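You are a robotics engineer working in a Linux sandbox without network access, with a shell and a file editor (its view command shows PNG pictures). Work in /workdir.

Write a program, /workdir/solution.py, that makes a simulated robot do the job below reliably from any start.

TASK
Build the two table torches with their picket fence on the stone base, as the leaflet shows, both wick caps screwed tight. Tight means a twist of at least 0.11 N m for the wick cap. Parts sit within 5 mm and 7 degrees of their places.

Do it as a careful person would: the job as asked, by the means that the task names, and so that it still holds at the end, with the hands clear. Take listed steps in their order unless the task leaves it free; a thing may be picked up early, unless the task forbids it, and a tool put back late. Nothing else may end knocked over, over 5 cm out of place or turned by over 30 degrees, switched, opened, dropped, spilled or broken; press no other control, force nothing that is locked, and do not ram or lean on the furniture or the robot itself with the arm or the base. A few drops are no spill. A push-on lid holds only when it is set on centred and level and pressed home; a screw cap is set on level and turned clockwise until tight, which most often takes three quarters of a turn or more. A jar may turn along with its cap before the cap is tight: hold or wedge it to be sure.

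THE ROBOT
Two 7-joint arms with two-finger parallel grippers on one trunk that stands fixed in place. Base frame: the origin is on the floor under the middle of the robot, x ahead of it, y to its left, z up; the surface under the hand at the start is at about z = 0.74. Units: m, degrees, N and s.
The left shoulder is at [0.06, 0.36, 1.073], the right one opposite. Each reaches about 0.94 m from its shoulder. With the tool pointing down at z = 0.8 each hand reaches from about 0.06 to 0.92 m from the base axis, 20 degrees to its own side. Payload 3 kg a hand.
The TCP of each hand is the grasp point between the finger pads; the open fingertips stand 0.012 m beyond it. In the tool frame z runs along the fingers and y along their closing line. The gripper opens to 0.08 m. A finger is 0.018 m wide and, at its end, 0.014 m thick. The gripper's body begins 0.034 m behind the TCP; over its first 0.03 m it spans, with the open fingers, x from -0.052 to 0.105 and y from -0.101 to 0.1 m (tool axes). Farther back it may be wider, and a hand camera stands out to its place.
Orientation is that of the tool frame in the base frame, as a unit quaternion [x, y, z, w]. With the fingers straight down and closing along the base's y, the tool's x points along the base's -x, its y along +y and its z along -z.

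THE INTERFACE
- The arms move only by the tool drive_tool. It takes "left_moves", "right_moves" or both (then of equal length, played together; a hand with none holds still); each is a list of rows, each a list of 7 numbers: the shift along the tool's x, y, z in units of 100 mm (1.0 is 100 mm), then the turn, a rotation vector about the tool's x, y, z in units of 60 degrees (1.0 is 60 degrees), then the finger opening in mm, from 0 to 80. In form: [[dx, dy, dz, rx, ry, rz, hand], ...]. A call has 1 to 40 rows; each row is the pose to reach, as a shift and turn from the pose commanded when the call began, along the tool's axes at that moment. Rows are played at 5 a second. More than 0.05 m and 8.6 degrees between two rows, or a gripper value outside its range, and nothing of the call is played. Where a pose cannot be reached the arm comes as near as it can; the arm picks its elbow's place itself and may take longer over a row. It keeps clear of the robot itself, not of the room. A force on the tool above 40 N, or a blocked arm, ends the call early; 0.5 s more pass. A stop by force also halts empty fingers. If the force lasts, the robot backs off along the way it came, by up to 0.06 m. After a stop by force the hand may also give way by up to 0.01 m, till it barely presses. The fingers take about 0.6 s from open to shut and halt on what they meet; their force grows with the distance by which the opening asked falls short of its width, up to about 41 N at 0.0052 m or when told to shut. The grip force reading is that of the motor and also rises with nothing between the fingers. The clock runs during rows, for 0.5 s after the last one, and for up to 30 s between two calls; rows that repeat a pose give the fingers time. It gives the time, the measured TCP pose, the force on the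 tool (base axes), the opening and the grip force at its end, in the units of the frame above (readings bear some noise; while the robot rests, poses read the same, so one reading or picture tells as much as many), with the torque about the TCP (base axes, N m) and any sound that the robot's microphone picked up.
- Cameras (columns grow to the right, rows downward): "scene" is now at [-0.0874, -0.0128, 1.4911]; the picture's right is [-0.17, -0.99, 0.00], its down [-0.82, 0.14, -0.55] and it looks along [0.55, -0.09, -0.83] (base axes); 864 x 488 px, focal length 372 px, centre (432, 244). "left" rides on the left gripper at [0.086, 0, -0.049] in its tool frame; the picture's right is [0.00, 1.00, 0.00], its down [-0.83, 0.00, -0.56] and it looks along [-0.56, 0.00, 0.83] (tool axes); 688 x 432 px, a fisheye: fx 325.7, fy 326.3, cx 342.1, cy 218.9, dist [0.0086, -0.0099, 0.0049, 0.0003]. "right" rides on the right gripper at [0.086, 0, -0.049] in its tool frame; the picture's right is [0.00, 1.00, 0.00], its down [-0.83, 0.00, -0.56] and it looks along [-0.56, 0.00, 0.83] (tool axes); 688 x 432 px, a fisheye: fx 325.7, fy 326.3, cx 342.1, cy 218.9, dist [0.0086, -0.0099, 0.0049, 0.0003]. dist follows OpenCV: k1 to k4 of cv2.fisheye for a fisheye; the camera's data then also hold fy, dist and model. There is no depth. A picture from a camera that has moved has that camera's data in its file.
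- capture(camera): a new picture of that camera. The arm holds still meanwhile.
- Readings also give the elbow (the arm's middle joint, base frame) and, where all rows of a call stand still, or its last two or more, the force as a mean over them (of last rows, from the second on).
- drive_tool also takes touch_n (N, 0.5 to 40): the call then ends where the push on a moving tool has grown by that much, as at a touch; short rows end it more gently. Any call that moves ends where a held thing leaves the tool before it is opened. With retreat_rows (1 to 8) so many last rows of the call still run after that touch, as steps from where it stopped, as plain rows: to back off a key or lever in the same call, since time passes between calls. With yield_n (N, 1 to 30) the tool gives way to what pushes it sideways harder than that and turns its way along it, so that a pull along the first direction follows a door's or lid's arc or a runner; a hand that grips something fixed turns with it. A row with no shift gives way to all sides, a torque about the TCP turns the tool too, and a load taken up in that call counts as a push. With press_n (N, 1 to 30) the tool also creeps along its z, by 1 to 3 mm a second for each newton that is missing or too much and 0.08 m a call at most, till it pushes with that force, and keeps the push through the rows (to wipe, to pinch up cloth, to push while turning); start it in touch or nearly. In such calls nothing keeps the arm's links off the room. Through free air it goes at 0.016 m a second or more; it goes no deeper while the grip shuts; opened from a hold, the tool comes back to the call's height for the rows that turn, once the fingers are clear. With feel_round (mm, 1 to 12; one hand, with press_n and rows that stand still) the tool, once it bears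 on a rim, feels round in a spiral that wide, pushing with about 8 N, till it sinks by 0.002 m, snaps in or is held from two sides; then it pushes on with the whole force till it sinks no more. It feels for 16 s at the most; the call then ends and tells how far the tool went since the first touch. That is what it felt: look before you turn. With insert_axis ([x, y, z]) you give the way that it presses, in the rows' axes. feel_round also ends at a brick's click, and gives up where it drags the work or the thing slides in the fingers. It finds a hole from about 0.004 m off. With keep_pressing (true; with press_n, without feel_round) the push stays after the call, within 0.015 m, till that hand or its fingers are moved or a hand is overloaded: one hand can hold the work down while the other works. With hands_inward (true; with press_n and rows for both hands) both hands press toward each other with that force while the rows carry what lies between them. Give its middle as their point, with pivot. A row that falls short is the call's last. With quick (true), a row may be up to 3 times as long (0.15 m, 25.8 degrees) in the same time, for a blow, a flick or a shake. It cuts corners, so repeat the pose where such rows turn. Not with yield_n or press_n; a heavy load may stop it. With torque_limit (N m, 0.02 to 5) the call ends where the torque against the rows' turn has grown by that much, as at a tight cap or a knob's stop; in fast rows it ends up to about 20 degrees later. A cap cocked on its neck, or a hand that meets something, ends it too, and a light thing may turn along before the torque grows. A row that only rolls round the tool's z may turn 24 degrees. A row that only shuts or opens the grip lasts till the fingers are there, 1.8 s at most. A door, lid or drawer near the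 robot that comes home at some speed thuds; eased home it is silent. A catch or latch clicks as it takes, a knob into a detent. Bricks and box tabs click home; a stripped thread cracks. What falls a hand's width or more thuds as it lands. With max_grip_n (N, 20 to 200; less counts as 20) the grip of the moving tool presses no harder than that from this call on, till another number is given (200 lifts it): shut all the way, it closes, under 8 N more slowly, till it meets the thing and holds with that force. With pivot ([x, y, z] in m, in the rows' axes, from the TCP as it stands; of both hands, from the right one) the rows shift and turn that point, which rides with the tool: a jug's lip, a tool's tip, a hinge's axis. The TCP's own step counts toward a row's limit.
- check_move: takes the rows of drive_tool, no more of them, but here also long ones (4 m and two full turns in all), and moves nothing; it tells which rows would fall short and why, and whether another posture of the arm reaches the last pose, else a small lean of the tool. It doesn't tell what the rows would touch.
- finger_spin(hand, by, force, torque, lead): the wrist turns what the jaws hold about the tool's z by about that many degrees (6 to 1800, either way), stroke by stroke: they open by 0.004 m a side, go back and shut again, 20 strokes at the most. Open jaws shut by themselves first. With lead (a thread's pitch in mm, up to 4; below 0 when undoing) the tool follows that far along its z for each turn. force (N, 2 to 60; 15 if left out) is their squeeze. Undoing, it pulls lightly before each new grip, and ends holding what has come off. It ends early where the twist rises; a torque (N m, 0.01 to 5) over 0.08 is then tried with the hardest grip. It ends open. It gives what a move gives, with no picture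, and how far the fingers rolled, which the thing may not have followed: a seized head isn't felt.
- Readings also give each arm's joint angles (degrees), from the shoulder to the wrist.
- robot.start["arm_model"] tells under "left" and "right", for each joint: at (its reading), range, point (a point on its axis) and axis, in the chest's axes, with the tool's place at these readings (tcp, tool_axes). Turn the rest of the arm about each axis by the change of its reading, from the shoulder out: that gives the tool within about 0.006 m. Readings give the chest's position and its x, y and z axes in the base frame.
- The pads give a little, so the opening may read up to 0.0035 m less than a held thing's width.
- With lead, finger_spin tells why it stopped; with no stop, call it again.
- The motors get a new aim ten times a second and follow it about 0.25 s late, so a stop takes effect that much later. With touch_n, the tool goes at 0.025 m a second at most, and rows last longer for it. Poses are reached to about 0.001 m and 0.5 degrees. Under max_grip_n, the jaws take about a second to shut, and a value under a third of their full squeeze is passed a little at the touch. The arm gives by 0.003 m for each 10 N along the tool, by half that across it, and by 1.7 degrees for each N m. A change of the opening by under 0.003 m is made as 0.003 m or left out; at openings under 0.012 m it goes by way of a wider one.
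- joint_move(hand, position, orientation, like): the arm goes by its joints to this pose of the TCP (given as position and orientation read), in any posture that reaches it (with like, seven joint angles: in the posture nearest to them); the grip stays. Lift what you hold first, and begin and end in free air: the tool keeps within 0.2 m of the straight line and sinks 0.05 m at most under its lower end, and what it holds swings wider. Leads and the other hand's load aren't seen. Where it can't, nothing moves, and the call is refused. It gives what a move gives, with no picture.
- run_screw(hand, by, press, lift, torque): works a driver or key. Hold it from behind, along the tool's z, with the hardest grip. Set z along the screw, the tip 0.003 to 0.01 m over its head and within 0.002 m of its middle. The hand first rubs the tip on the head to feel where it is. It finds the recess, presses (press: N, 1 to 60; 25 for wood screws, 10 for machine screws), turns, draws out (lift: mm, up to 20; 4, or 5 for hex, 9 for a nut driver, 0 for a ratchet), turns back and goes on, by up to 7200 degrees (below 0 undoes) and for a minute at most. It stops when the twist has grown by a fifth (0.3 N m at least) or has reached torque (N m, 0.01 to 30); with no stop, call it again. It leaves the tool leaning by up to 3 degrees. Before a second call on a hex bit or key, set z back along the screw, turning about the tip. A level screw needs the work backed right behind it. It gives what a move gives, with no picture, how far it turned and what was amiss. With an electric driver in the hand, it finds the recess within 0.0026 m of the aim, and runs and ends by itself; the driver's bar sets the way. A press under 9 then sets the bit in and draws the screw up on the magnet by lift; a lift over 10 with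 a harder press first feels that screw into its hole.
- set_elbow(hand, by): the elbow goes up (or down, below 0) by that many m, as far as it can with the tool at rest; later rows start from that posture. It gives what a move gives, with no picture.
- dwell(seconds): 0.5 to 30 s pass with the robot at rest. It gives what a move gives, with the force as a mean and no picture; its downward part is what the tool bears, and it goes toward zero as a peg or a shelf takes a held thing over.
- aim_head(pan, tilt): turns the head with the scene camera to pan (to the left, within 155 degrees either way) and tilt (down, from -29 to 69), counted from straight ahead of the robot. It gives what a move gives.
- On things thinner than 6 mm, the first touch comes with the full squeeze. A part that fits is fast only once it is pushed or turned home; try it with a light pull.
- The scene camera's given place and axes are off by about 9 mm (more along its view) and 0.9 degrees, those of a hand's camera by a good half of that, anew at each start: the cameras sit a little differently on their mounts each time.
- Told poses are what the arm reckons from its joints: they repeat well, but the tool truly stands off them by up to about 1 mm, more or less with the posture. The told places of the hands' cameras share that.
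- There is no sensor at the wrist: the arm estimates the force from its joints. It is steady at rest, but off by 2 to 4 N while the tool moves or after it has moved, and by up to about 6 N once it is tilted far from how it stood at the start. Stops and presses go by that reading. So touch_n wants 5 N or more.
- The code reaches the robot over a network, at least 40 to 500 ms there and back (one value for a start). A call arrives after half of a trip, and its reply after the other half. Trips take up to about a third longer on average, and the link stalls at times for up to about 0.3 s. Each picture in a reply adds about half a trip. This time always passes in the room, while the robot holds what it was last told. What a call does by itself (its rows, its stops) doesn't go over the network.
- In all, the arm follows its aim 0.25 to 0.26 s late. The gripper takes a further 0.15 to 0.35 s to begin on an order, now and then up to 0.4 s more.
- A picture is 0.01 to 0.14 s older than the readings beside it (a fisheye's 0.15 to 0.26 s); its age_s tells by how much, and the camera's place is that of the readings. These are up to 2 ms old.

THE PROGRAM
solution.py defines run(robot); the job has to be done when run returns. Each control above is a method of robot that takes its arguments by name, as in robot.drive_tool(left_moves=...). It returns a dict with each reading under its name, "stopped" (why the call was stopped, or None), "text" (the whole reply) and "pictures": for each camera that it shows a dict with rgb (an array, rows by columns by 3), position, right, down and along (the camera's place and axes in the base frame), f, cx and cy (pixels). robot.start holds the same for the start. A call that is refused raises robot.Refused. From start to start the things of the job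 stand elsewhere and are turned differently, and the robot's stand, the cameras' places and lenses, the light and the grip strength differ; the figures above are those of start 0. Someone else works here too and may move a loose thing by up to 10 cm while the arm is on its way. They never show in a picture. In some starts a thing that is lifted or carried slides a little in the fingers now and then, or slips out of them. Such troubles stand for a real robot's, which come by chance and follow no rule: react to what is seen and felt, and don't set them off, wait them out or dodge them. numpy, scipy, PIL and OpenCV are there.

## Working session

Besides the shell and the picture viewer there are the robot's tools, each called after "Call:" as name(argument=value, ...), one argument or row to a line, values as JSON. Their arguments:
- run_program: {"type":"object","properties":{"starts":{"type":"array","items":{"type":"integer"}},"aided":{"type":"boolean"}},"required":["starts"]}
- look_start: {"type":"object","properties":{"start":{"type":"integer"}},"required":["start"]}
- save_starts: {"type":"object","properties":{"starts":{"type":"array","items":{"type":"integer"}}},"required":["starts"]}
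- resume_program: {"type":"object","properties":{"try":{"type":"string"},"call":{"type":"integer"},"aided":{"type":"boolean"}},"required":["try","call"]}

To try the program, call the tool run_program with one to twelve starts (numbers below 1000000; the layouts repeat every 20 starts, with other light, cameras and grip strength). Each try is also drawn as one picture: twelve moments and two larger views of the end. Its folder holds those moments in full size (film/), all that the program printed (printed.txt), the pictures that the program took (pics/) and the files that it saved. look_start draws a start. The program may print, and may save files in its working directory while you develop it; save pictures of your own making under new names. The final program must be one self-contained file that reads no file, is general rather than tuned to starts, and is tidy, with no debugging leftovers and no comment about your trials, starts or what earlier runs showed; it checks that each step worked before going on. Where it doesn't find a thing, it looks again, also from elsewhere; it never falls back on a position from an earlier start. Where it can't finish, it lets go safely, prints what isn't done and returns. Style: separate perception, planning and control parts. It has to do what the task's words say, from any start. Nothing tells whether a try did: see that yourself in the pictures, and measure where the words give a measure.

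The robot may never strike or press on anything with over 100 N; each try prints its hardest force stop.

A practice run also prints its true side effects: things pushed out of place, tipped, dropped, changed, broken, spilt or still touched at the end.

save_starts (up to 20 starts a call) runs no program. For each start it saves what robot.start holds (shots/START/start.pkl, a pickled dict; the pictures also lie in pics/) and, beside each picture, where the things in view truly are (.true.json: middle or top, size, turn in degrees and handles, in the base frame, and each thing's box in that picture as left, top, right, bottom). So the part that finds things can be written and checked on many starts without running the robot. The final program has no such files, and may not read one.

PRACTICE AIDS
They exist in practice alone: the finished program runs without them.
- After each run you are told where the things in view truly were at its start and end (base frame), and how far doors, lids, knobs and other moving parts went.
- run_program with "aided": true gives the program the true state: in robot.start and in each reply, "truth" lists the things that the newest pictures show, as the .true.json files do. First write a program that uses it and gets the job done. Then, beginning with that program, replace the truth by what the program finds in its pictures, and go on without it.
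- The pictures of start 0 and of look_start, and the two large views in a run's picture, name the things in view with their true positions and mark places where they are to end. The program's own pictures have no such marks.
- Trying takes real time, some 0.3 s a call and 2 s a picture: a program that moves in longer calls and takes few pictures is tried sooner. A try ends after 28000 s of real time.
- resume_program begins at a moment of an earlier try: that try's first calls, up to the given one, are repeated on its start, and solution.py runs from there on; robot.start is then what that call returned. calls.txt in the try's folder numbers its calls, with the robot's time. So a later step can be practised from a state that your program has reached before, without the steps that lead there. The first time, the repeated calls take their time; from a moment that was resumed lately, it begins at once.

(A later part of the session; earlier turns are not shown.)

```bash
cd /workdir; cat src/80_job.py; cat dev/t_lf.py; cat dev/t_after.py; cat dev/trace.py
```

```text
# ======================================================================== the job

ATTEMPTS, MOST_MOVES = 8, 4
LIFT_STEP, CARRY_STEP = 0.015, 0.03
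HOLD_OPENING, TURN_OPENING, MOST_STROKES = 0.058, 0.043, 10
# A last short turn with a grip so light that the fingers slide on the cap before its thread is strained.
SNUG_GRIP, SNUG_TURN = 20, 18
# At this height the fingertips pass over a cap that is screwed down, and meet one that is not.
GAUGE_Z = TABLE + CAP_TIGHT + 0.0305
# How far a finished torch may lean, as measured at its cap.
MOST_OFF = 0.003
# Where a part is aimed, from the place that the pictures give, when it keeps catching on the rim.
AIMS = ((0, 0), (0, 0), (0.0015, 0), (-0.0015, 0), (0, 0.0015), (0, -0.0015))


@dataclass
class Load:
    """A thing in a hand: its frame from the tool, the stance in which it was picked, and the plan for it."""
    arm: Arm
    thing: Thing
    grip: np.ndarray
    origin: Stance
    plan: Transfer

    @property
    def foot(self):
        """The height of its lowest point over the table."""
        return Thing(self.thing.kind, self.arm.frame @ self.grip).lowest

    def measure(self, views):
        """Corrects the grip by the views; tells whether they show the thing in the fingers."""
        fit = locate(self.thing.shape, self.grip, views, HELD, in_hand=True)
        if fit.support >= LEAST_SUPPORT:
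            self.grip = fit.frame
        return fit.support >= LEAST_SUPPORT

    def tool(self, frame, height):
        """The tool's frame that has the thing upright over a frame, with its foot at a height over the table."""
        yaw = yaw_of(self.arm.frame @ self.grip if self.thing.kind.round else frame)
        return placed([*frame[:2, 3], TABLE + height], yaw) @ np.linalg.inv(self.grip)


class Job:
    def __init__(self, robot):
        self.robot, self.world = robot, World()
        self.arms = {hand: Arm(robot, hand) for hand in SIDES}
        self.scenes = [View(robot.start["pictures"]["scene"])]
        self.planner, self.load, self.seat = None, None, None

    def steps(self):
        """The leaflet's steps in their order, each a name and an action."""
        steps = []
        for kind, seats in PARTS.items():
            for torch, y in seats.items():
                steps.append((f"fit the {torch} {kind.name}", partial(self.fit, kind, y)))
                if kind is CAP:
                    steps.append((f"tighten the {torch} cap", partial(self.tighten, y)))
        return steps

    def work(self):
        """Does the steps, each again after trouble, and gives the names of those that are not done."""
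        steps, failures, surveyed = self.steps(), 0, False
        while steps and failures < ATTEMPTS:
            try:
                if not surveyed:
                    self.clear_hands()
                    self.survey()
                    self.make_room()
                    surveyed = True
                steps[0][1]()
                steps, failures = steps[1:], 0
            except Trouble as trouble:
                print(f"Trying to {steps[0][0]}: {trouble}.")
                failures, surveyed = failures + 1, False
        with suppress(Trouble):
            self.clear_hands()
        return [name for name, _ in steps]

    # ---------------------------------------------------------------- looking round

    def get_ready(self):
        """Finds the stone with the head's camera and parks the hands on both sides of it."""
        world = self.world
        for head in ((0, 55), (20, 50), (-20, 50), (0, 40), None):
            if world.spot_stone(self.scenes[-1:]):
                break
            if head is None:
                raise Trouble("the stone is not to be seen")
            self.scenes.append(look_ahead(self.robot, head))
        world.measure(world.stone, self.scenes[-1:], SPOTTED_STONE)
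        world.middle = world.stone.place[:2].copy()
        for hand, arm in self.arms.items():
            arm.set_park(park_stance(hand, world.middle))
        self.planner = Planner(self.arms, world)
        for arm in self.arms.values():
            arm.go_park()
        self.scenes.append(look_ahead(self.robot))

    def tour(self, arm, stations):
        views = []
        for stance in survey_stances(arm.hand, self.world.middle, stations, TRAVEL_Z if self.world.built else 0):
            arm.fly(stance)
            views.append(arm.look())
        arm.go_park()
        return views

    def survey(self):
        """Looks over the whole table with both hands, and from more sides if a part is not found."""
        world = self.world
        if self.planner is None:
            self.get_ready()
        world.loose = []
        tours = {arm: self.tour(arm, STATIONS) for arm in self.arms.values()}
        views = sum(tours.values(), [])
        for arm in tours:
            if arm.mount is None and world.spot_stone(views):
                arm.mount = world.calibrate(tours[arm])
        if not world.find_stone(views):
            raise Trouble("the stone is not to be seen")
        world.find_parts(views)
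        if any(map(world.missing, PARTS)):
            more = [view for arm in tours for view in self.tour(arm, MORE_STATIONS)]
            views += more
            world.find_parts(views)
            if self.seat and self.seat not in world.built:
                world.find_seated(views, *self.seat)
        world.map_room(views, self.scenes)
        for arm in tours:
            arm.sides = world.sides

    def make_room(self):
        """Moves the parts that are on the stone, that have fallen, or that the torches would put out of the hands' way."""
        world = self.world
        for thing in list(world.loose):
            y = world.due(thing)
            near = world.apart(thing.middle[None], [world.stone])[0] < 0.12 and thing.kind not in (CANE, FENCE)
            if self.seat and thing.kind is self.seat[0] and world.on_stone(thing):
                if y == self.seat[1] and world.sits(thing, y):
                    world.loose.remove(thing)
                    world.built[self.seat] = thing
            elif world.on_stone(thing) or (thing.fallen or near) and not self.planner.will_fit(thing, y, world.others(thing)):
                self.make_ready(thing, y)

    # ---------------------------------------------------------------- moving parts

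    def fit(self, kind, y):
        """Takes a part of this kind and puts it on its seat at y along the stone."""
        if (kind, y) in self.world.built:
            return
        self.seat = kind, y
        plan = self.way_to_seat(kind, y)
        self.pick(plan)
        self.insert(y)
        load = self.let_go()
        self.check_seat(load, y)
        self.world.built[kind, y] = load.thing
        self.withdraw(load.arm)

    def way_to_seat(self, kind, y):
        """The best way for a part of this kind to its seat, if need be after moving it or its neighbours."""
        world = self.world
        for _ in range(MOST_MOVES):
            things = [thing for thing in world.loose if thing.kind is kind]
            if not things:
                raise Trouble(f"no {kind.name} is to be seen")
            things = list(filter(world.on_stone, things)) or things
            if plan := self.planner.choose(things, y):
                return plan
            gaps = {other: world.apart(other.middle[None], things)[0] for other in world.loose if other.kind is not kind}
            neighbours = [other for other in sorted(gaps, key=gaps.get) if gaps[other] < 0.11]
            if not (any(self.make_ready(thing, y) for thing in things)
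                    or any(self.make_ready(other, world.due(other)) for other in neighbours)):
                break
        raise Trouble(f"there is no clear way for the {kind.name}")

    def make_ready(self, thing, y):
        """Moves a part to a spot that is better for taking it to its seat; tells whether there was a way."""
        plan = self.planner.ready(thing, y, self.world.others(thing))
        if plan is None:
            return False
        self.pick(plan)
        self.set_down(plan.release)
        thing.frame = (plan.goal if 60 < lean_of(plan.goal.frame) < 170 else plan.goal.upright()).frame
        self.world.loose.append(thing)
        self.withdraw(self.arms[plan.grasp.hand])
        return True

    def pick(self, plan):
        """Takes the thing and carries it to over its goal."""
        arm, thing, stance, world = self.arms[plan.grasp.hand], plan.grasp.thing, plan.grasp.stance, self.world
        arm.opening = plan.grasp.opening
        arm.fly(*plan.grasp.approach.stances, stance.hover())
        for step in (0.005, 0.002):
            before, short = Thing(thing.kind, thing.frame), arm.frame[:3, 3] - stance.place
            if not world.measure(thing, [arm.look()], STANDING):
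                raise Trouble(f"the {thing.kind.name} is no longer where it was")
            stance = replace(stance, place=apply(thing.frame @ np.linalg.inv(before.frame), stance.place),
                             yaw=stance.yaw + wrapped(thing.heading - before.heading))
            if arm.feel((placed(short) @ stance.frame, step), (stance.frame, step)):
                raise Trouble(f"the hand met something on its way to the {thing.kind.name}")
        world.loose.remove(thing)
        plan.carry = self.planner.lowest_carry(plan, arm.joints, world.others())
        self.take(arm, thing, stance, plan)
        arm.move(route([arm.stance, *plan.carry], arm.frame, CARRY_STEP))
        if not arm.loaded:
            raise Trouble(f"the {thing.kind.name} has slipped out of the fingers")

    def take(self, arm, thing, origin, plan):
        """Shuts the fingers on the thing between them and lifts it."""
        arm.grasp(thing.kind, square=not thing.fallen)
        self.load = Load(arm, thing, thing.gripped(arm.frame), origin, plan)
        arm.move(route([arm.stance, *arm.stance.way_out(plan.carry[0].place[2])], arm.frame, LIFT_STEP))

    def sight(self, y):
        """Looks at the held part and its seat from two places; gives the frame where it goes in."""
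        world, load = self.world, self.load
        arm, kind, steep = load.arm, load.thing.kind, load.plan.release.steep
        for _ in range(2):
            above = load.tool(world.mouth(kind, y), kind.entry + (0.06 if steep else 0.025))
            views = []
            for frame in (self.sidestep(arm, above, 0.04 if kind.round else 0.07), above):
                arm.slide(frame, 0.025)
                views.append(arm.look())
            if not arm.loaded or not load.measure(views):
                raise Trouble(f"the {kind.name} is not seen in the fingers")
            for view in views:
                view.hiders.append((kind.shape, view.tool @ load.grip))
            before = world.stone.place.copy()
            if not (steep or world.find_stone(views)):
                raise Trouble("the stone is no longer where it was")
            if length(world.stone.place - before) < 0.01:
                break
            arm.fly(arm.stance.at(TRAVEL_Z))
        if not all(world.measure(bearer, views, BUILT) for bearer in world.bearers(kind, y)):
            raise Trouble(f"the seat for the {kind.name} is not seen clearly")
        return world.mouth(kind, y)

    def insert(self, y):
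        """Lowers the held part until it rests on its seat."""
        load = self.load
        arm, kind = load.arm, load.thing.kind
        for aim in AIMS:
            mouth = placed([*aim, 0]) @ self.sight(y)
            arm.slide(load.tool(mouth, kind.entry + 0.006))
            inside, near = max(kind.entry - 0.006, kind.seat), min(kind.entry - 0.006, kind.seat + 0.006)
            arm.feel((load.tool(mouth, inside), 0.0015), (load.tool(mouth, max(near, kind.seat)), 0.005),
                     (load.tool(mouth, kind.seat - 0.004), 0.0015))
            if load.foot < kind.seat + 0.006:
                return
            arm.lift(kind.entry + 0.025 - load.foot, 0.006)
        raise Trouble(f"the {kind.name} does not go onto its seat")

    def let_go(self):
        """Opens the fingers and lifts them off the thing."""
        load, self.load = self.load, None
        load.thing.frame = load.arm.frame @ load.grip
        load.arm.set_fingers(load.plan.grasp.opening)
        load.arm.lift(0.045, 0.008)
        return load

    def check_seat(self, load, y):
        """Looks whether a part sits in its place, and takes it off again if it sits badly."""
        arm, thing, seat = load.arm, load.thing, self.world.seat(load.thing.kind, y)
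        above, views = arm.frame, []
        for frame in (None, self.sidestep(arm, placed(0.02 * UP) @ above, 0.04)):
            if frame is not None:
                arm.slide(frame, 0.025)
            views.append(arm.look())
            thing.frame = placed([*(above @ load.grip)[:2, 3], seat[2, 3]], yaw_of(thing.frame))
            seen = self.world.measure(thing, views, PLACED)
            if seen and self.world.sits(thing, y):
                return
        if not seen:
            raise Trouble(f"the {thing.kind.name} is not seen on its seat")
        grasp = replace(arm.stance, place=apply(thing.frame, thing.kind.grip))
        arm.slide(grasp.raised(0.045).frame)
        arm.feel((grasp.frame, 0.003))
        self.take(arm, thing, load.origin, load.plan)
        raise Trouble(f"the {thing.kind.name} sat badly")

    @staticmethod
    def sidestep(arm, frame, by):
        """A frame beside the given one for a second view: toward the shoulder, and back if the camera is on top."""
        toward = np.sign(frame[:3, 1] @ (arm.kinematics.points[0] - frame[:3, 3]))
        return frame @ placed((0, by * toward, -0.09 * (frame[2, 0] > 0.5)))

    def withdraw(self, arm):
        """Takes a hand straight up, and then to its park."""
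        arm.fly(arm.stance.at(max(TRAVEL_Z, arm.frame[2, 3])))
        via, postures = self.planner.way_home(arm.hand, arm.joints, arm.stance) if self.world.sides else ((), ())
        arm.swing(postures)
        arm.go_park(*via)

    def set_down(self, stance):
        """Lowers the held thing until it touches, to where the hand has this stance at most, and lets go."""
        self.load.arm.feel((stance.raised(0.012).frame, 0.005), (stance.raised(-0.002).frame, 0.0015))
        self.let_go()

    def clear_hands(self):
        """Puts back what is held, and parks the hands."""
        load = self.load
        if load and load.arm.loaded:
            arm, way = load.arm, load.plan.carry
            height = max(way[0].place[2], arm.frame[2, 3])
            with suppress(Trouble):
                arm.fly(*(stance.at(height) for stance in (arm.stance, *way[-2::-1])), *load.origin.way_out(height)[::-1])
            self.set_down(arm.stance.at(load.origin.place[2]))
        self.load = None
        for arm in self.arms.values():
            if arm.park and length(arm.frame[:3, 3] - arm.park.place) > 0.01:
                arm.set_fingers(arm.width + 0.02 if arm.loaded else arm.opening)
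                self.withdraw(arm)

    # ---------------------------------------------------------------- screwing

    def tighten(self, y):
        """Holds a canister with one hand and screws its cap tight with the other, and leaves the torch upright."""
        world = self.world
        cap, seat = world.built[CAP, y], world.seat(CAP, y)[:3, 3]
        plan = self.planner.screwing(seat, world.others())
        if plan is None:
            raise Trouble("there is no clear way to hold the canister")
        holder, turner = self.arms[plan.holder], self.arms[plan.turner]
        holder.set_fingers(HOLD_OPENING)
        holder.swing(plan.postures[1:])
        try:
            for again in range(MOST_MOVES):
                self.hold(holder, plan, cap.place)
                cap.frame = placed([*seat[:2], cap.place[2]])
                if not again:
                    self.turn(turner, cap, plan.grip)
                self.unhand(holder, plan)
                if not world.measure(cap, [turner.look()], BUILT):
                    raise Trouble("the cap is not seen clearly")
                if length((cap.place - seat)[:2]) < MOST_OFF:
                    return
            raise Trouble("the torch does not stay upright")
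        finally:
            turner.go_park(turner.stance.at(max(TRAVEL_Z, turner.frame[2, 3])))
            self.unhand(holder, plan)
            holder.slide(plan.high.frame, 0.03)
            holder.swing(plan.postures[-2::-1])

    @staticmethod
    def hold(arm, plan, axis):
        """Takes the canister, whose axis is at the given point, and holds its torch upright."""
        lean = placed([*(axis - plan.grip.place)[:2], 0])
        arm.slide(lean @ plan.ready.frame, 0.03)
        if arm.feel((lean @ plan.hold.frame, 0.005)):
            raise Trouble("the hand met something on its way to the canister")
        arm.grasp(CANISTER)
        arm.slide(plan.hold.frame, 0.002)

    @staticmethod
    def unhand(arm, plan):
        arm.set_fingers(HOLD_OPENING)
        arm.slide(plan.ready.frame, 0.01)

    def turn(self, arm, cap, grip):
        """Screws the cap down till it is tight, and feels whether it has come all the way down."""
        arm.opening = TURN_OPENING
        arm.fly(grip.raised(0.05))
        if not self.world.measure(cap, [arm.look()], PLACED):
            raise Trouble("the cap is not seen clearly")
        grip = replace(grip, place=np.r_[cap.place[:2], SCREW_Z])
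        if arm.feel((grip.raised(0.045).frame, 0.005), (grip.frame, 0.005)):
            raise Trouble("the hand met something on its way to the cap")
        for _ in range(MOST_STROKES):
            tight = arm.screw()
            arm.opening = TURN_OPENING
            arm.fly(replace(grip, place=np.r_[arm.frame[:2, 3], SCREW_Z]))
            if tight:
                break
        else:
            raise Trouble("the cap does not get tight")
        arm.set_fingers(0, force=SNUG_GRIP)
        if abs(arm.width - CAP.width) > 0.003:
            raise Trouble("the fingers did not close on the cap")
        arm.move(glide(arm.frame, arm.frame @ placed((0, 0, 0), SNUG_TURN), turn=3))
        arm.set_fingers(TURN_OPENING)
        arm.slide(arm.stance.at(GAUGE_Z).frame, 0.004)
        arm.set_fingers(CAP.width - 0.008)
        down = arm.width < CAP.width - 0.005
        arm.set_fingers(TURN_OPENING)
        if not down:
            raise Trouble("the cap is not screwed down")
        cap.frame = placed([*arm.frame[:2, 3], TABLE + CAP_TIGHT])
        arm.lift(0.04)


def run(robot):
    undone = Job(robot).work()
    print("Not done: " + ", ".join(undone) + "." if undone else "Both torches are built and their caps are tight.")
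from t_after import *
from geo import truth
np.set_printoptions(precision=1)
for a in sys.argv[1:]:
  for run in sorted(glob.glob('/workdir/runs/'+a)):
    i=int(run.split('start')[1])%20; t=[t for t in truth(i) if 'leaflet' in t['name']]; F=placed([*t[0]['centre'][:2],TABLE],t[0]['yaw']+90)@placed([-.0965,0,0]) if t else np.eye(4)
    n=[int(l[1:].split()[0]) for l in open(run+'/log.txt') if '# find_parts' in l][0]; w,V=survey_at(run,n); t0=time.time()
    vol=Volume(V,w.middle+(.04,0),(.3,.68),.28); M=vol.matches(LEAFLET_SHAPE,np.arange(-25,26,5),count=3); out=[]
    e=lambda f:'%s %.1f'%(apply(np.linalg.inv(F),f[:3,3])[:2]*1000,yaw_of(f)-yaw_of(F))
    for s,f in M:
        fit=locate(LEAFLET_SHAPE,f,V,((.01,.01,0,0,0,3),(.025,.025,0,0,0,5))); out.append('%.2f %s -> %.2f %s'%(s,e(f),fit.support,e(fit.frame)))
    print(run[-11:],'%.0fs'%(time.time()-t0),' | '.join(out),'true %.2f'%fit_outline(LEAFLET_SHAPE,F,V,(.002,.002,0,0,0,.5)).support,flush=True)
    if len(sys.argv)==2 and '*' not in a: sheet([draw(v,[(LEAFLET_SHAPE,F)]) for v in V[3:9]],'/workdir/view/a.png',cols=2)
# t_after.py run:n ... : the survey that ended at call n, offline
from show import *
import re
np.set_printoptions(precision=0)
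def survey_at(run,n):
    M,F=mounts(run); L=open(run+'/log.txt').read().split('\n'); num=lambda l:int(l[1:].split()[0])
    cnt=max(f['views'] for f in F if f['n']==n); C=[num(l) for l in L if '  capture' in l and 'scene' not in l and num(l)<=n][-cnt:]
    w=World(); w.stone=Thing(STONE,np.array([f for f in F if f['name']=='stone' and f['n']<=n][-1]['frame'])); w.middle=w.stone.place[:2]
    todo=[(k,y) for k in PARTS for y in PARTS[k].values()]; tr=[l for l in L if 'Trying to' in l and num(l)<n]
    if tr:
        m=re.search(r'(fit|tighten) the (\w+) (\w+):',tr[-1]); k=KD[m[3]]; todo=todo[:todo.index((k,PARTS[k][m[2]]))+(m[1]!='fit')]
        for k,y in todo: w.built[k,y]=Thing(k,w.seat(k,y))
    return w,[getview(run,c,M) for c in C]
if __name__=='__main__':
  for a in sys.argv[1:]:
   r,_,ns=a.partition(':')
   for run in sorted(glob.glob('/workdir/runs/'+r)):
    if not os.path.exists(run+'/fits.json'): continue
    N=[int(x) for x in ns.split(',')] if ns else [int(l[1:].split()[0]) for l in open(run+'/log.txt') if '# find_parts' in l][:1]
    for n in N:
        w,V=survey_at(run,n); _r=World.rate; S={}; t0=time.time()
        def spy(s,th,*a): S[th]=_r(s,th,*a); return S[th]
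        World.rate=spy; w.find_parts(V); World.rate=_r
        print(run[-11:],n,len(V),'%.0fs'%(time.time()-t0),*['%s %.2f%s'%(t.kind.name[:4],S[t],' l%.0f z%.0f %s'%(lean_of(t.frame),t.lowest*1000,(t.middle-w.stone.place)[:2]*100) if t.fallen or abs(t.lowest-t.kind.stands)>.0012 else '') for t in w.loose],'MISSING'*any(map(w.missing,PARTS)),'| next',*['%s %.2f'%(k.name[:4],max([q for t,q in S.items() if t.kind is k and t not in w.loose]+[0])) for k in PARTS if sum(t.kind is k for t in S)>2],flush=True)


# ---- development trace
import time as _time, traceback as _tb, json as _json
np.set_printoptions(precision=1, suppress=True, linewidth=200)
_LOG = open('log.txt', 'w'); _S = dict(clock=0, truth=[], n=0)
def log(*a): _print('[%d %.0f]' % (_S['n'], _S['clock']), *a, file=_LOG, flush=True)
_print = print
def print(*a): log('PRINT', *a); _print(*a)
class _Spy:
    def __init__(s, r): s.r = r; s.start = r.start; s.Refused = r.Refused
    def __getattr__(s, name):
        def f(**k):
            _S['n'] += 1
            try: r = getattr(s.r, name)(**k)
            except s.r.Refused as e: log('REFUSED', name, e); raise
            _S['clock'] = r.get('clock', _S['clock'])
            if r.get('truth'): _S['truth'] = r['truth']['things'] if isinstance(r['truth'], dict) else r['truth']
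            if name == 'capture': log('  capture', k['camera'])
            return r
        return f
_call = Arm.call
def _c(s, control, **k):
    out = _call(s, control, **k); r = s.reading; h = s.hand; st = s.stance
    extra = [l.split('; the comm')[0] for l in r['text'].split('\n') if not l.startswith(('left_', 'right_', 'left j', 'right j', 'chest', 'head', 'clock', 'pictures', 'hardest', 'stops so', 'truth'))]
    log('  %s %s%s p=%s yaw %.1f pit %.1f w=%.1f F=%s j=%s' % (h[0], control[:5], ' T' * ('touch_n' in k), st.place * 1000, st.yaw, st.pitch, s.width * 1000, r[h + '_wrist_force'] + ([r[q + '_wrist_torque'][2] for q in SIDES] if abs(st.place[2] - SCREW_Z) < .003 else []), s.joints.round().astype(int).tolist()), *extra)
    return out
Arm.call = _c
def _err(shape, frame):
    name = [k.name for k in (STONE, *PARTS) if k.shape is shape]; name = (name + ['fingers'])[0]
    c = apply(frame, (-0.002 * (name == 'fence'), 0, shape.height / 2))
    T = [t for t in _S['truth'] if t['name'].split()[-1] == name]
    if not T: return ''
    t = min(T, key=lambda t: length(np.array(t['centre']) - c))
    return 'ERR %s tilt %s' % ((c - t['centre']) * 1000, t.get('tilt'))
_fit = fit_outline
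def fit_outline(shape, frame, views, slack, hiders=(), in_hand=False, **k):
    f = _fit(shape, frame, views, slack, hiders, in_hand, **k)
    name = ([q.name for q in (STONE, *PARTS) if q.shape is shape] + ['fingers'])[0]; f.mount = views[0].mount if k else np.zeros(6)
    W = views[-1].tool @ f.frame if in_hand else f.frame
    d = f.frame @ np.linalg.inv(frame) if in_hand else np.linalg.inv(frame) @ f.frame
    log('    fit', name, 'HELD' * in_hand, 'n%d sup %.2f at' % (len(views), f.support), W[:3, 3] * 1000, 'lean %.1f yaw %.1f' % (lean_of(W), yaw_of(W)), 'by', d[:3, 3] * 1000, Rotation.from_matrix(d[:3, :3]).as_rotvec(degrees=True), _err(shape, W), *([f.mount[:3] * 1000, np.degrees(f.mount[3:]).round(2).tolist()] if k else []))
    _FITS.append(dict(n=_S['n'], name=name, frame=W.tolist(), held=bool(in_hand), views=len(views), support=float(f.support), mount=f.mount.tolist()))
    return f
_FITS = []
def _wrap(cls, name, tell):
    g = getattr(cls, name)
    def f(s, *a, **k):
        t = _time.process_time(); out = g(s, *a, **k); log('#', name, tell(s, out, *a), 'cpu %.1f' % (_time.process_time() - t)); return out
    setattr(cls, name, f)
def _tell(p, w): g = p and p.grasp; return p and '%s %s at %s l%.0f y%d p%d sk%d o%.0f -> %s l%.0f y%d p%d z%.3f cost %.2f via %d%d' % (g.hand[0], g.thing.kind.name, ((g.thing.middle - w.stone.place)[:2] * 100).round(), lean_of(g.thing.frame), g.stance.yaw, g.stance.pitch, g.skew, g.opening * 1000, ((p.goal.middle - w.stone.place)[:2] * 100).round(), lean_of(p.goal.frame), p.release.yaw, p.release.pitch, p.release.place[2], p.cost, len(g.approach.stances) > 1, len(p.carry) > 1)
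_wrap(Planner, 'ready', lambda s, p, th, *a: (th.kind.name, _tell(p, s.world)))
_wrap(Job, 'way_to_seat', lambda s, p, *a: _tell(p, s.world))
_wrap(Planner, 'lowest_carry', lambda s, p, *a: '%.3f' % p[0].place[2])
_wrap(Planner, 'way_home', lambda s, p, *a: (len(p[0]), len(p[1])))
_wrap(Planner, 'screwing', lambda s, p, *a: p and (p.holder, p.ready.yaw))
_wrap(World, 'find_parts', lambda s, o, *a: ['%s%s %.0f,%.0f' % (t.kind.name, ' lean %.0f hd %.0f z %.0f' % (lean_of(t.frame), t.heading, t.lowest * 1000) if t.fallen or t.lowest > .01 else '', *((t.middle - s.stone.place)[:2] * 100)) for t in s.loose])
_wrap(World, 'map_room', lambda s, o, *a: (len(s.room), (np.array(s.sides) - s.middle[1]) * 1000, np.save('room%d.npy' % _S['n'], s.room.astype(np.float32))))
_wrap(Job, 'insert', lambda s, o, *a: (s.load.thing.kind.name, 'foot-seat %.1f' % (1000 * (s.load.foot - s.load.thing.kind.seat))))
_run = run
def run(robot):
    try: _run(_Spy(robot))
    except Exception: log(_tb.format_exc()); raise
    finally: _json.dump(_FITS, open('fits.json', 'w')); log('END cpu %.0f' % _time.process_time())
```

```bash
cd /workdir/dev; cat t_l17.py; cat t_leaf.py; cat fake.py; cat fsum.py; ls ../runs | head -200 | tr '\n' ' '
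```

```text
import sys; A=sys.argv[1:]; sys.argv=['x','1']
from t_reach import *
def plot(w,room):
    c=w.stone.place; im=np.zeros((600,1300,3),np.uint8)
    for x,y,z,_ in room[np.argsort(room[:,2])]:
        h=int(np.clip((z-.74)/.3,0,1)*170); cv2.circle(im,(int(650-(y-c[1])*1000),int(400-(x-c[0])*1000)),4,[int(v) for v in cv2.cvtColor(np.uint8([[[h,255,255]]]),cv2.COLOR_HSV2BGR)[0,0]],-1)
    for t in w.others():
        for x,y,z,_ in t.balls(): cv2.circle(im,(int(650-(y-c[1])*1000),int(400-(x-c[0])*1000)),1,(255,255,255),-1)
    cv2.imwrite('../view/a.png',im)
first=lambda a:np.load(sorted(glob.glob('/workdir/runs/'+a+'/room*.npy'),key=lambda p:int(p.split('room')[1][:-4]))[0]).astype(float)
if __name__=='__main__':
  for a in ('020_start117','023_start317','024_start417','025_start417'):
    w,pl=synth(17); c=w.stone.place; w.room=first(a)
    th=min((t for t in w.loose if t.kind is BASKET),key=lambda t:t.place[1]); print(a,(th.place-c)*100,w.due(th))
    earlier=[CANE,FENCE]; T=[Thing(k,w.seat(k,at)) for k in earlier for at in PARTS[k].values()]; O=[o for o in w.others(th) if o.kind not in earlier]
    for y in (HOLE_Y,-HOLE_Y):
      for extra in ([],[Thing(BASKET,w.seat(BASKET,-y))]):
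        p=pl.to_seat(th,y,T+O+extra); print('  ',y,len(extra),p and (p.grasp.hand,p.grasp.stance.yaw,p.grasp.stance.pitch,p.release.yaw,round(p.cost,2)))
  plot(w,first('020_start117'))
from t_reach import *
LEAF=Shape('white',[np.array([(x,y,z) for y in (-.21,.21) for x,z in ((0,0),(.135,.265),(.193,0))])]); LK=Kind('leaflet',LEAF,(0,0,0),0,0,0,0,round=False)
def leaf(i):
    t=[t for t in truth(i) if 'leaflet' in t['name']]
    return t and Thing(LK,placed([*t[0]['centre'][:2],TABLE],t[0]['yaw']+90)@placed([-.0965,0,0]))
def better(w,room,L):
    B=L.balls(); B=B[(B[:,2]>.745)&(B[:,0]<w.stone.place[0]+.34)][::2]; return np.r_[room[(w.apart(room,[L])>.03)|(room[:,2]>1.019)],B]
if __name__=='__main__':
  N=collections.Counter()
  for i in map(int,sys.argv[2:]):
    w,pl=synth(i); c=w.stone.place; room=real_room(i); L=leaf(i)
    if room is None or not L: continue
    R2=better(w,room,L)
    for k in (CANE,BASKET,BASKET,CANISTER,CANISTER,CAP,CAP)*2:
        w.room=room; th,built,loose,y=dropped(w,k); N['all']+=1
        if ok(pl,th,built): continue
        N['none']+=1; w.room=R2; b=ok(pl,th,built); P=lib.PITCHES,lib.MORE_PITCHES; lib.PITCHES=lib.MORE_PITCHES=(*ALL_PITCHES,48,60,72); a=ok(pl,th,built); w.room=room; d=ok(pl,th,built); lib.PITCHES,lib.MORE_PITCHES=P; N['leaf']+=b; N['both']+=a; N['pitch']+=d
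        print(i,c[0].round(2),k.name,'l%.0f h%.0f z%.0f'%(lean_of(th.frame),th.heading,th.lowest*1000),(th.middle-c)[:2]*100,'leaf'*b,'pitch'*d,'both'*a,flush=True)
  print(N)
# fake.py pdrop layouts... : the whole job on a kinematic stand-in with perfect sight (smoke test)
import sys; P=float(sys.argv[1]); sys.argv[1]=str(int(P*100))
from t_reach import *
import lib; lib.ATTEMPTS=4
class Fake:
    class Refused(Exception): pass
    def __init__(s,i,path=None):
        s.start=start(i); s.w,_=synth(i); r=real_room(i) if path is None else np.load(path).astype(float); s.room=s.w.room if r is None else r; s.things=[s.w.stone]+s.w.loose
        s.K={h:Kinematics(s.start,h) for h in SIDES}; s.q={h:np.array(s.start[h+'_joint angles'],float) for h in SIDES}; s.width=dict(left=.08,right=.08); s.held={}; s.n=0; s.spins=0; s.fuse=None; s.worst=1
    def tool(s,h): return s.K[h].forward(s.q[h])[0]
    def read(s,stopped=None,text=''):
        s.n+=1; r=dict(stopped=stopped,text=text)
        for h in SIDES: F=s.tool(h); r.update({h+'_position':F[:3,3],h+'_orientation':Rotation.from_matrix(F[:3,:3]).as_quat().tolist(),h+'_joint angles':s.q[h].tolist(),h+'_width':s.width[h]})
        return r
    def capture(s,camera): return dict(pictures={camera:s.start['pictures'][camera]})
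    def aim_head(s,**k): pass
    def set_elbow(s,**k): print('   set_elbow'); return s.read()
    def joint_move(s,hand,position,orientation,like):
        if 'withdraw' in [f.name for f in __import__('traceback').extract_stack()[-4:-3]]: print('   swing home')
        s.q[hand]=np.array(like); return s.read()
    def finger_spin(s,hand,**k): s.spins+=1; s.width[hand]=.04; return s.read(text='twist at the wrist rose'*(s.spins%3==0))
    def settle(s,th):
        if th.lowest>.002 and not any(length(th.place-s.w.seat(th.kind,y)[:3,3])<.006 for y in PARTS[th.kind].values()) and not (th.kind is CANE and th.lowest<.008):
            if not 60<lean_of(th.frame)<170: th.frame=th.upright().frame
    def drop(s,h):
        th,_=s.held.pop(h); k=th.kind; lean=0 if not k.lies or rng.random()<.4 else rng.choice(k.lies); c=s.w.stone.place; O=[o for o in s.things if o is not th]
        for n in range(999):
            t=Thing(k,tipped(lean)).set_on(th.middle[:2]+rng.normal(size=2)*(.03+n*.0005),rng.uniform(-180,180) if k.round else yaw_of(th.frame)); t.frame[2,3]+=STONE_TOP*s.w.on_stone(t); B=t.balls()
            if (not s.w.on_stone(t) or np.abs((t.middle-c)[:2]/[.05,.115]).max()<1) and min(o.shape.distance(apply(np.linalg.inv(o.frame),B[:,:3]+[0,0,.001])).min() for o in O)>0 and cdist(B[:,:2],s.room[s.room[:,2]<.8,:2]).min()>.003 and t.middle[0]>c[0]-.18: break
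        th.frame=t.frame; print('   DROP',k.name,'l%d'%lean,(th.middle-c)*100)
    def drive_tool(s,left_moves=None,right_moves=None,touch_n=None,max_grip_n=None):
        h='left' if left_moves else 'right'; rows=np.array(left_moves or right_moves); F0=last=s.tool(h); assert len(rows)<=40 and (rows[:,6]>=0).all() and (rows[:,6]<=80).all()
        for r in rows:
            F=F0@nudge(np.r_[r[:3]/10,r[3:6]*np.pi/3]); d=np.linalg.inv(last)@F; last=F
            assert length(d[:3,3])<.05 and Rotation.from_matrix(d[:3,:3]).magnitude()<np.radians(8.6)
            q=s.K[h].follow(s.q[h],[F])
            if q is None: print('   IK FAIL',h,(F[:3,3]-s.w.stone.place)*100,s.q[h]); continue
            s.q[h]=q[0]; T=s.tool(h); o=r[6]/1000
            if s.job.planner and s.job.world.room is not None:
                ob=Obstacles(np.concatenate([np.c_[s.room[:,:3],s.room[:,3]]]+[t.balls() for t in s.things if t is not s.held.get(h,[0])[0] and length(t.middle-T[:3,3])<.35]),s.w.sides)
                g=min(ob.from_hand(T,hand_boxes()),ob.from_arm(s.K[h].body(q[0])[1]))
                if g<=0.0005 and s.worst>0.0005: print('   HIT',h,'%.0f'%(g*1000),(T[:3,3]-s.w.stone.place)*100,'pitch %.0f'%Stance.of(T,0).pitch,[f.name for f in __import__('traceback').extract_stack()[-7:-2]])
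                s.worst=g
            if h in s.held:
                th,g=s.held[h]; th.frame=T@g
                if o>s.width[h]: del s.held[h]; s.settle(th)
            if h not in s.held:
                near=[t for t in s.things[1:] if length(t.grips()-T[:3,3]).min()<.012 and o<t.kind.width]
                s.width[h]=near[0].kind.width if near else o
                if near and s.job.screwing and near[0].kind is CAP and T[2,3]>GAUGE_Z-.003: s.width[h]=o
                elif near and not s.job.screwing: s.held[h]=near[0],near[0].gripped(T); s.fuse=rng.integers(8,35) if rng.random()<P else None
            elif s.fuse is not None:
                s.fuse-=1
                if s.fuse<0: s.fuse=None; s.drop(h); s.width[h]=o; return s.read('the held thing left the tool')
        return s.read()
def rate(w,th,views,slacks):
    t=min((t for t in R.things if t.kind is th.kind),key=lambda t:length(t.middle-th.middle))
    if length(t.middle-th.middle)>.02 or t in [h[0] for h in R.held.values()]: return 0
    w.shift(th,t.frame.copy()); return .9
def spot(w,v): w.stone=w.stone or Thing(STONE,R.w.stone.frame.copy()); return True
def parts(w,v): w.loose=[Thing(t.kind,t.frame.copy()) for t in R.things[1:] if all(b.kind is not t.kind or length(b.middle-t.middle)>.02 for b in w.built.values())]
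def room(w,*a): w.room,w.table,w.sides=R.room,R.w.table,R.w.sides
def held(l,v): l.grip=R.held[l.arm.hand][1]; return True
World.rate,World.spot_stone,World.find_parts,World.map_room,World.calibrate,Load.measure=rate,spot,parts,room,lambda *a:np.zeros(6),held
_t=Job.tighten
def tighten(j,y):
    j.screwing=True
    try: _t(j,y)
    finally: j.screwing=False
Job.tighten=tighten; Job.screwing=False

_p=Job.pick; TELE=float(os.environ.get('TELE',0))
def pick(j,plan):
    th=min((t for t in R.things if t.kind is plan.grasp.thing.kind),key=lambda t:length(t.middle-plan.grasp.thing.middle)); c=R.w.stone.place
    if plan.goal.lowest<.005: print('   ready',th.kind.name,(th.middle-c)[:2]*100,'l%.0f ->'%lean_of(th.frame),(plan.goal.middle-c)[:2]*100,'l%.0f cost %.1f'%(lean_of(plan.goal.frame),plan.cost))
    elif plan.cost>5: print('   dear',th.kind.name,(th.middle-c)[:2]*100,'cost %.1f'%plan.cost)
    if th.kind is not CANE and th.lowest<.002 and rng.random()<TELE:
        for n in range(200):
            a=rng.uniform(0,7); t=Thing(th.kind,placed([*(rng.uniform(.05,.1)*np.array([np.cos(a),np.sin(a)])),0])@th.frame); B=t.balls()
            if R.w.apart(B,[o for o in R.things if o is not th]).min()>.02 and cdist(B[:,:2],R.room[R.room[:,2]<.8,:2]).min()>.02 and B[:,0].min()>c[0]-.19 and abs(t.middle[1]-c[1])<.48: th.frame=t.frame; print('   TELE',th.kind.name,(th.middle-c)[:2]*100); break
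    return _p(j,plan)
Job.pick=pick
for a in sys.argv[2:]:
    path=None; rng=np.random.default_rng(__import__('zlib').crc32((a+os.environ.get('SEED','')).encode()))
    if 'start' in a: i=int(a.split('start')[1])%20; path=sorted(glob.glob('/workdir/runs/'+a+'/room*.npy'),key=lambda p:int(p.split('room')[1][:-4]))[0]
    else: i=int(a)
    R=Fake(i,path); R.job=Job(R); t0=time.time(); print('layout',a); left=R.job.work(); print('  ->',left[:1] or 'DONE',R.n,'calls %.0fs'%(time.time()-t0),flush=True)
import re,sys
T=''.join(open(f).read() for f in sys.argv[2:]).split('layout ')[1:]; print(sum('DONE' in t for t in T),'of',len(T))
for t in T:
    L=t.strip().split('\n')
    if not re.search(sys.argv[1],t) and 'DONE' in L[-1]: continue
    out=[]
    for l in L[1:]:
        if 'left the tool' in l or 'no longer' in l: continue
        l=re.sub(r' +',' ',l.replace('Trying to ','')).replace("'",'').replace('. ',' ').replace('.]',']').strip()[:120]
        if l not in out and not ('IK FAIL' in l and sum('IK FAIL' in o for o in out)>0): out.append(l)
    print('L',L[0],' | '.join(out[-7:]))
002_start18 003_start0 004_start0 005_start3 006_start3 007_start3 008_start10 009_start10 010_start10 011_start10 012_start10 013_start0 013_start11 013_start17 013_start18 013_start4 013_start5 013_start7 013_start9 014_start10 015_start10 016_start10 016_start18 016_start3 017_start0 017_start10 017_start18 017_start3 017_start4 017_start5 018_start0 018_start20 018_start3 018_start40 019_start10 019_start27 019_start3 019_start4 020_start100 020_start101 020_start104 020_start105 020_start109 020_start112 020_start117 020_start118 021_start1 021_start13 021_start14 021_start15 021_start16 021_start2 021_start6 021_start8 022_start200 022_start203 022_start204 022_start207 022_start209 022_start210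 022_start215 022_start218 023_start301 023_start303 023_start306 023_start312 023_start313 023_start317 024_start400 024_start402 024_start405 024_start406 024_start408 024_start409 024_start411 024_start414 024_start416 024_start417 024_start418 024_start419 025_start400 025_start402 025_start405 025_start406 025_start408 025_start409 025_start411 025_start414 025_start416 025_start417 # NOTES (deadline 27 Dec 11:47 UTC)
```

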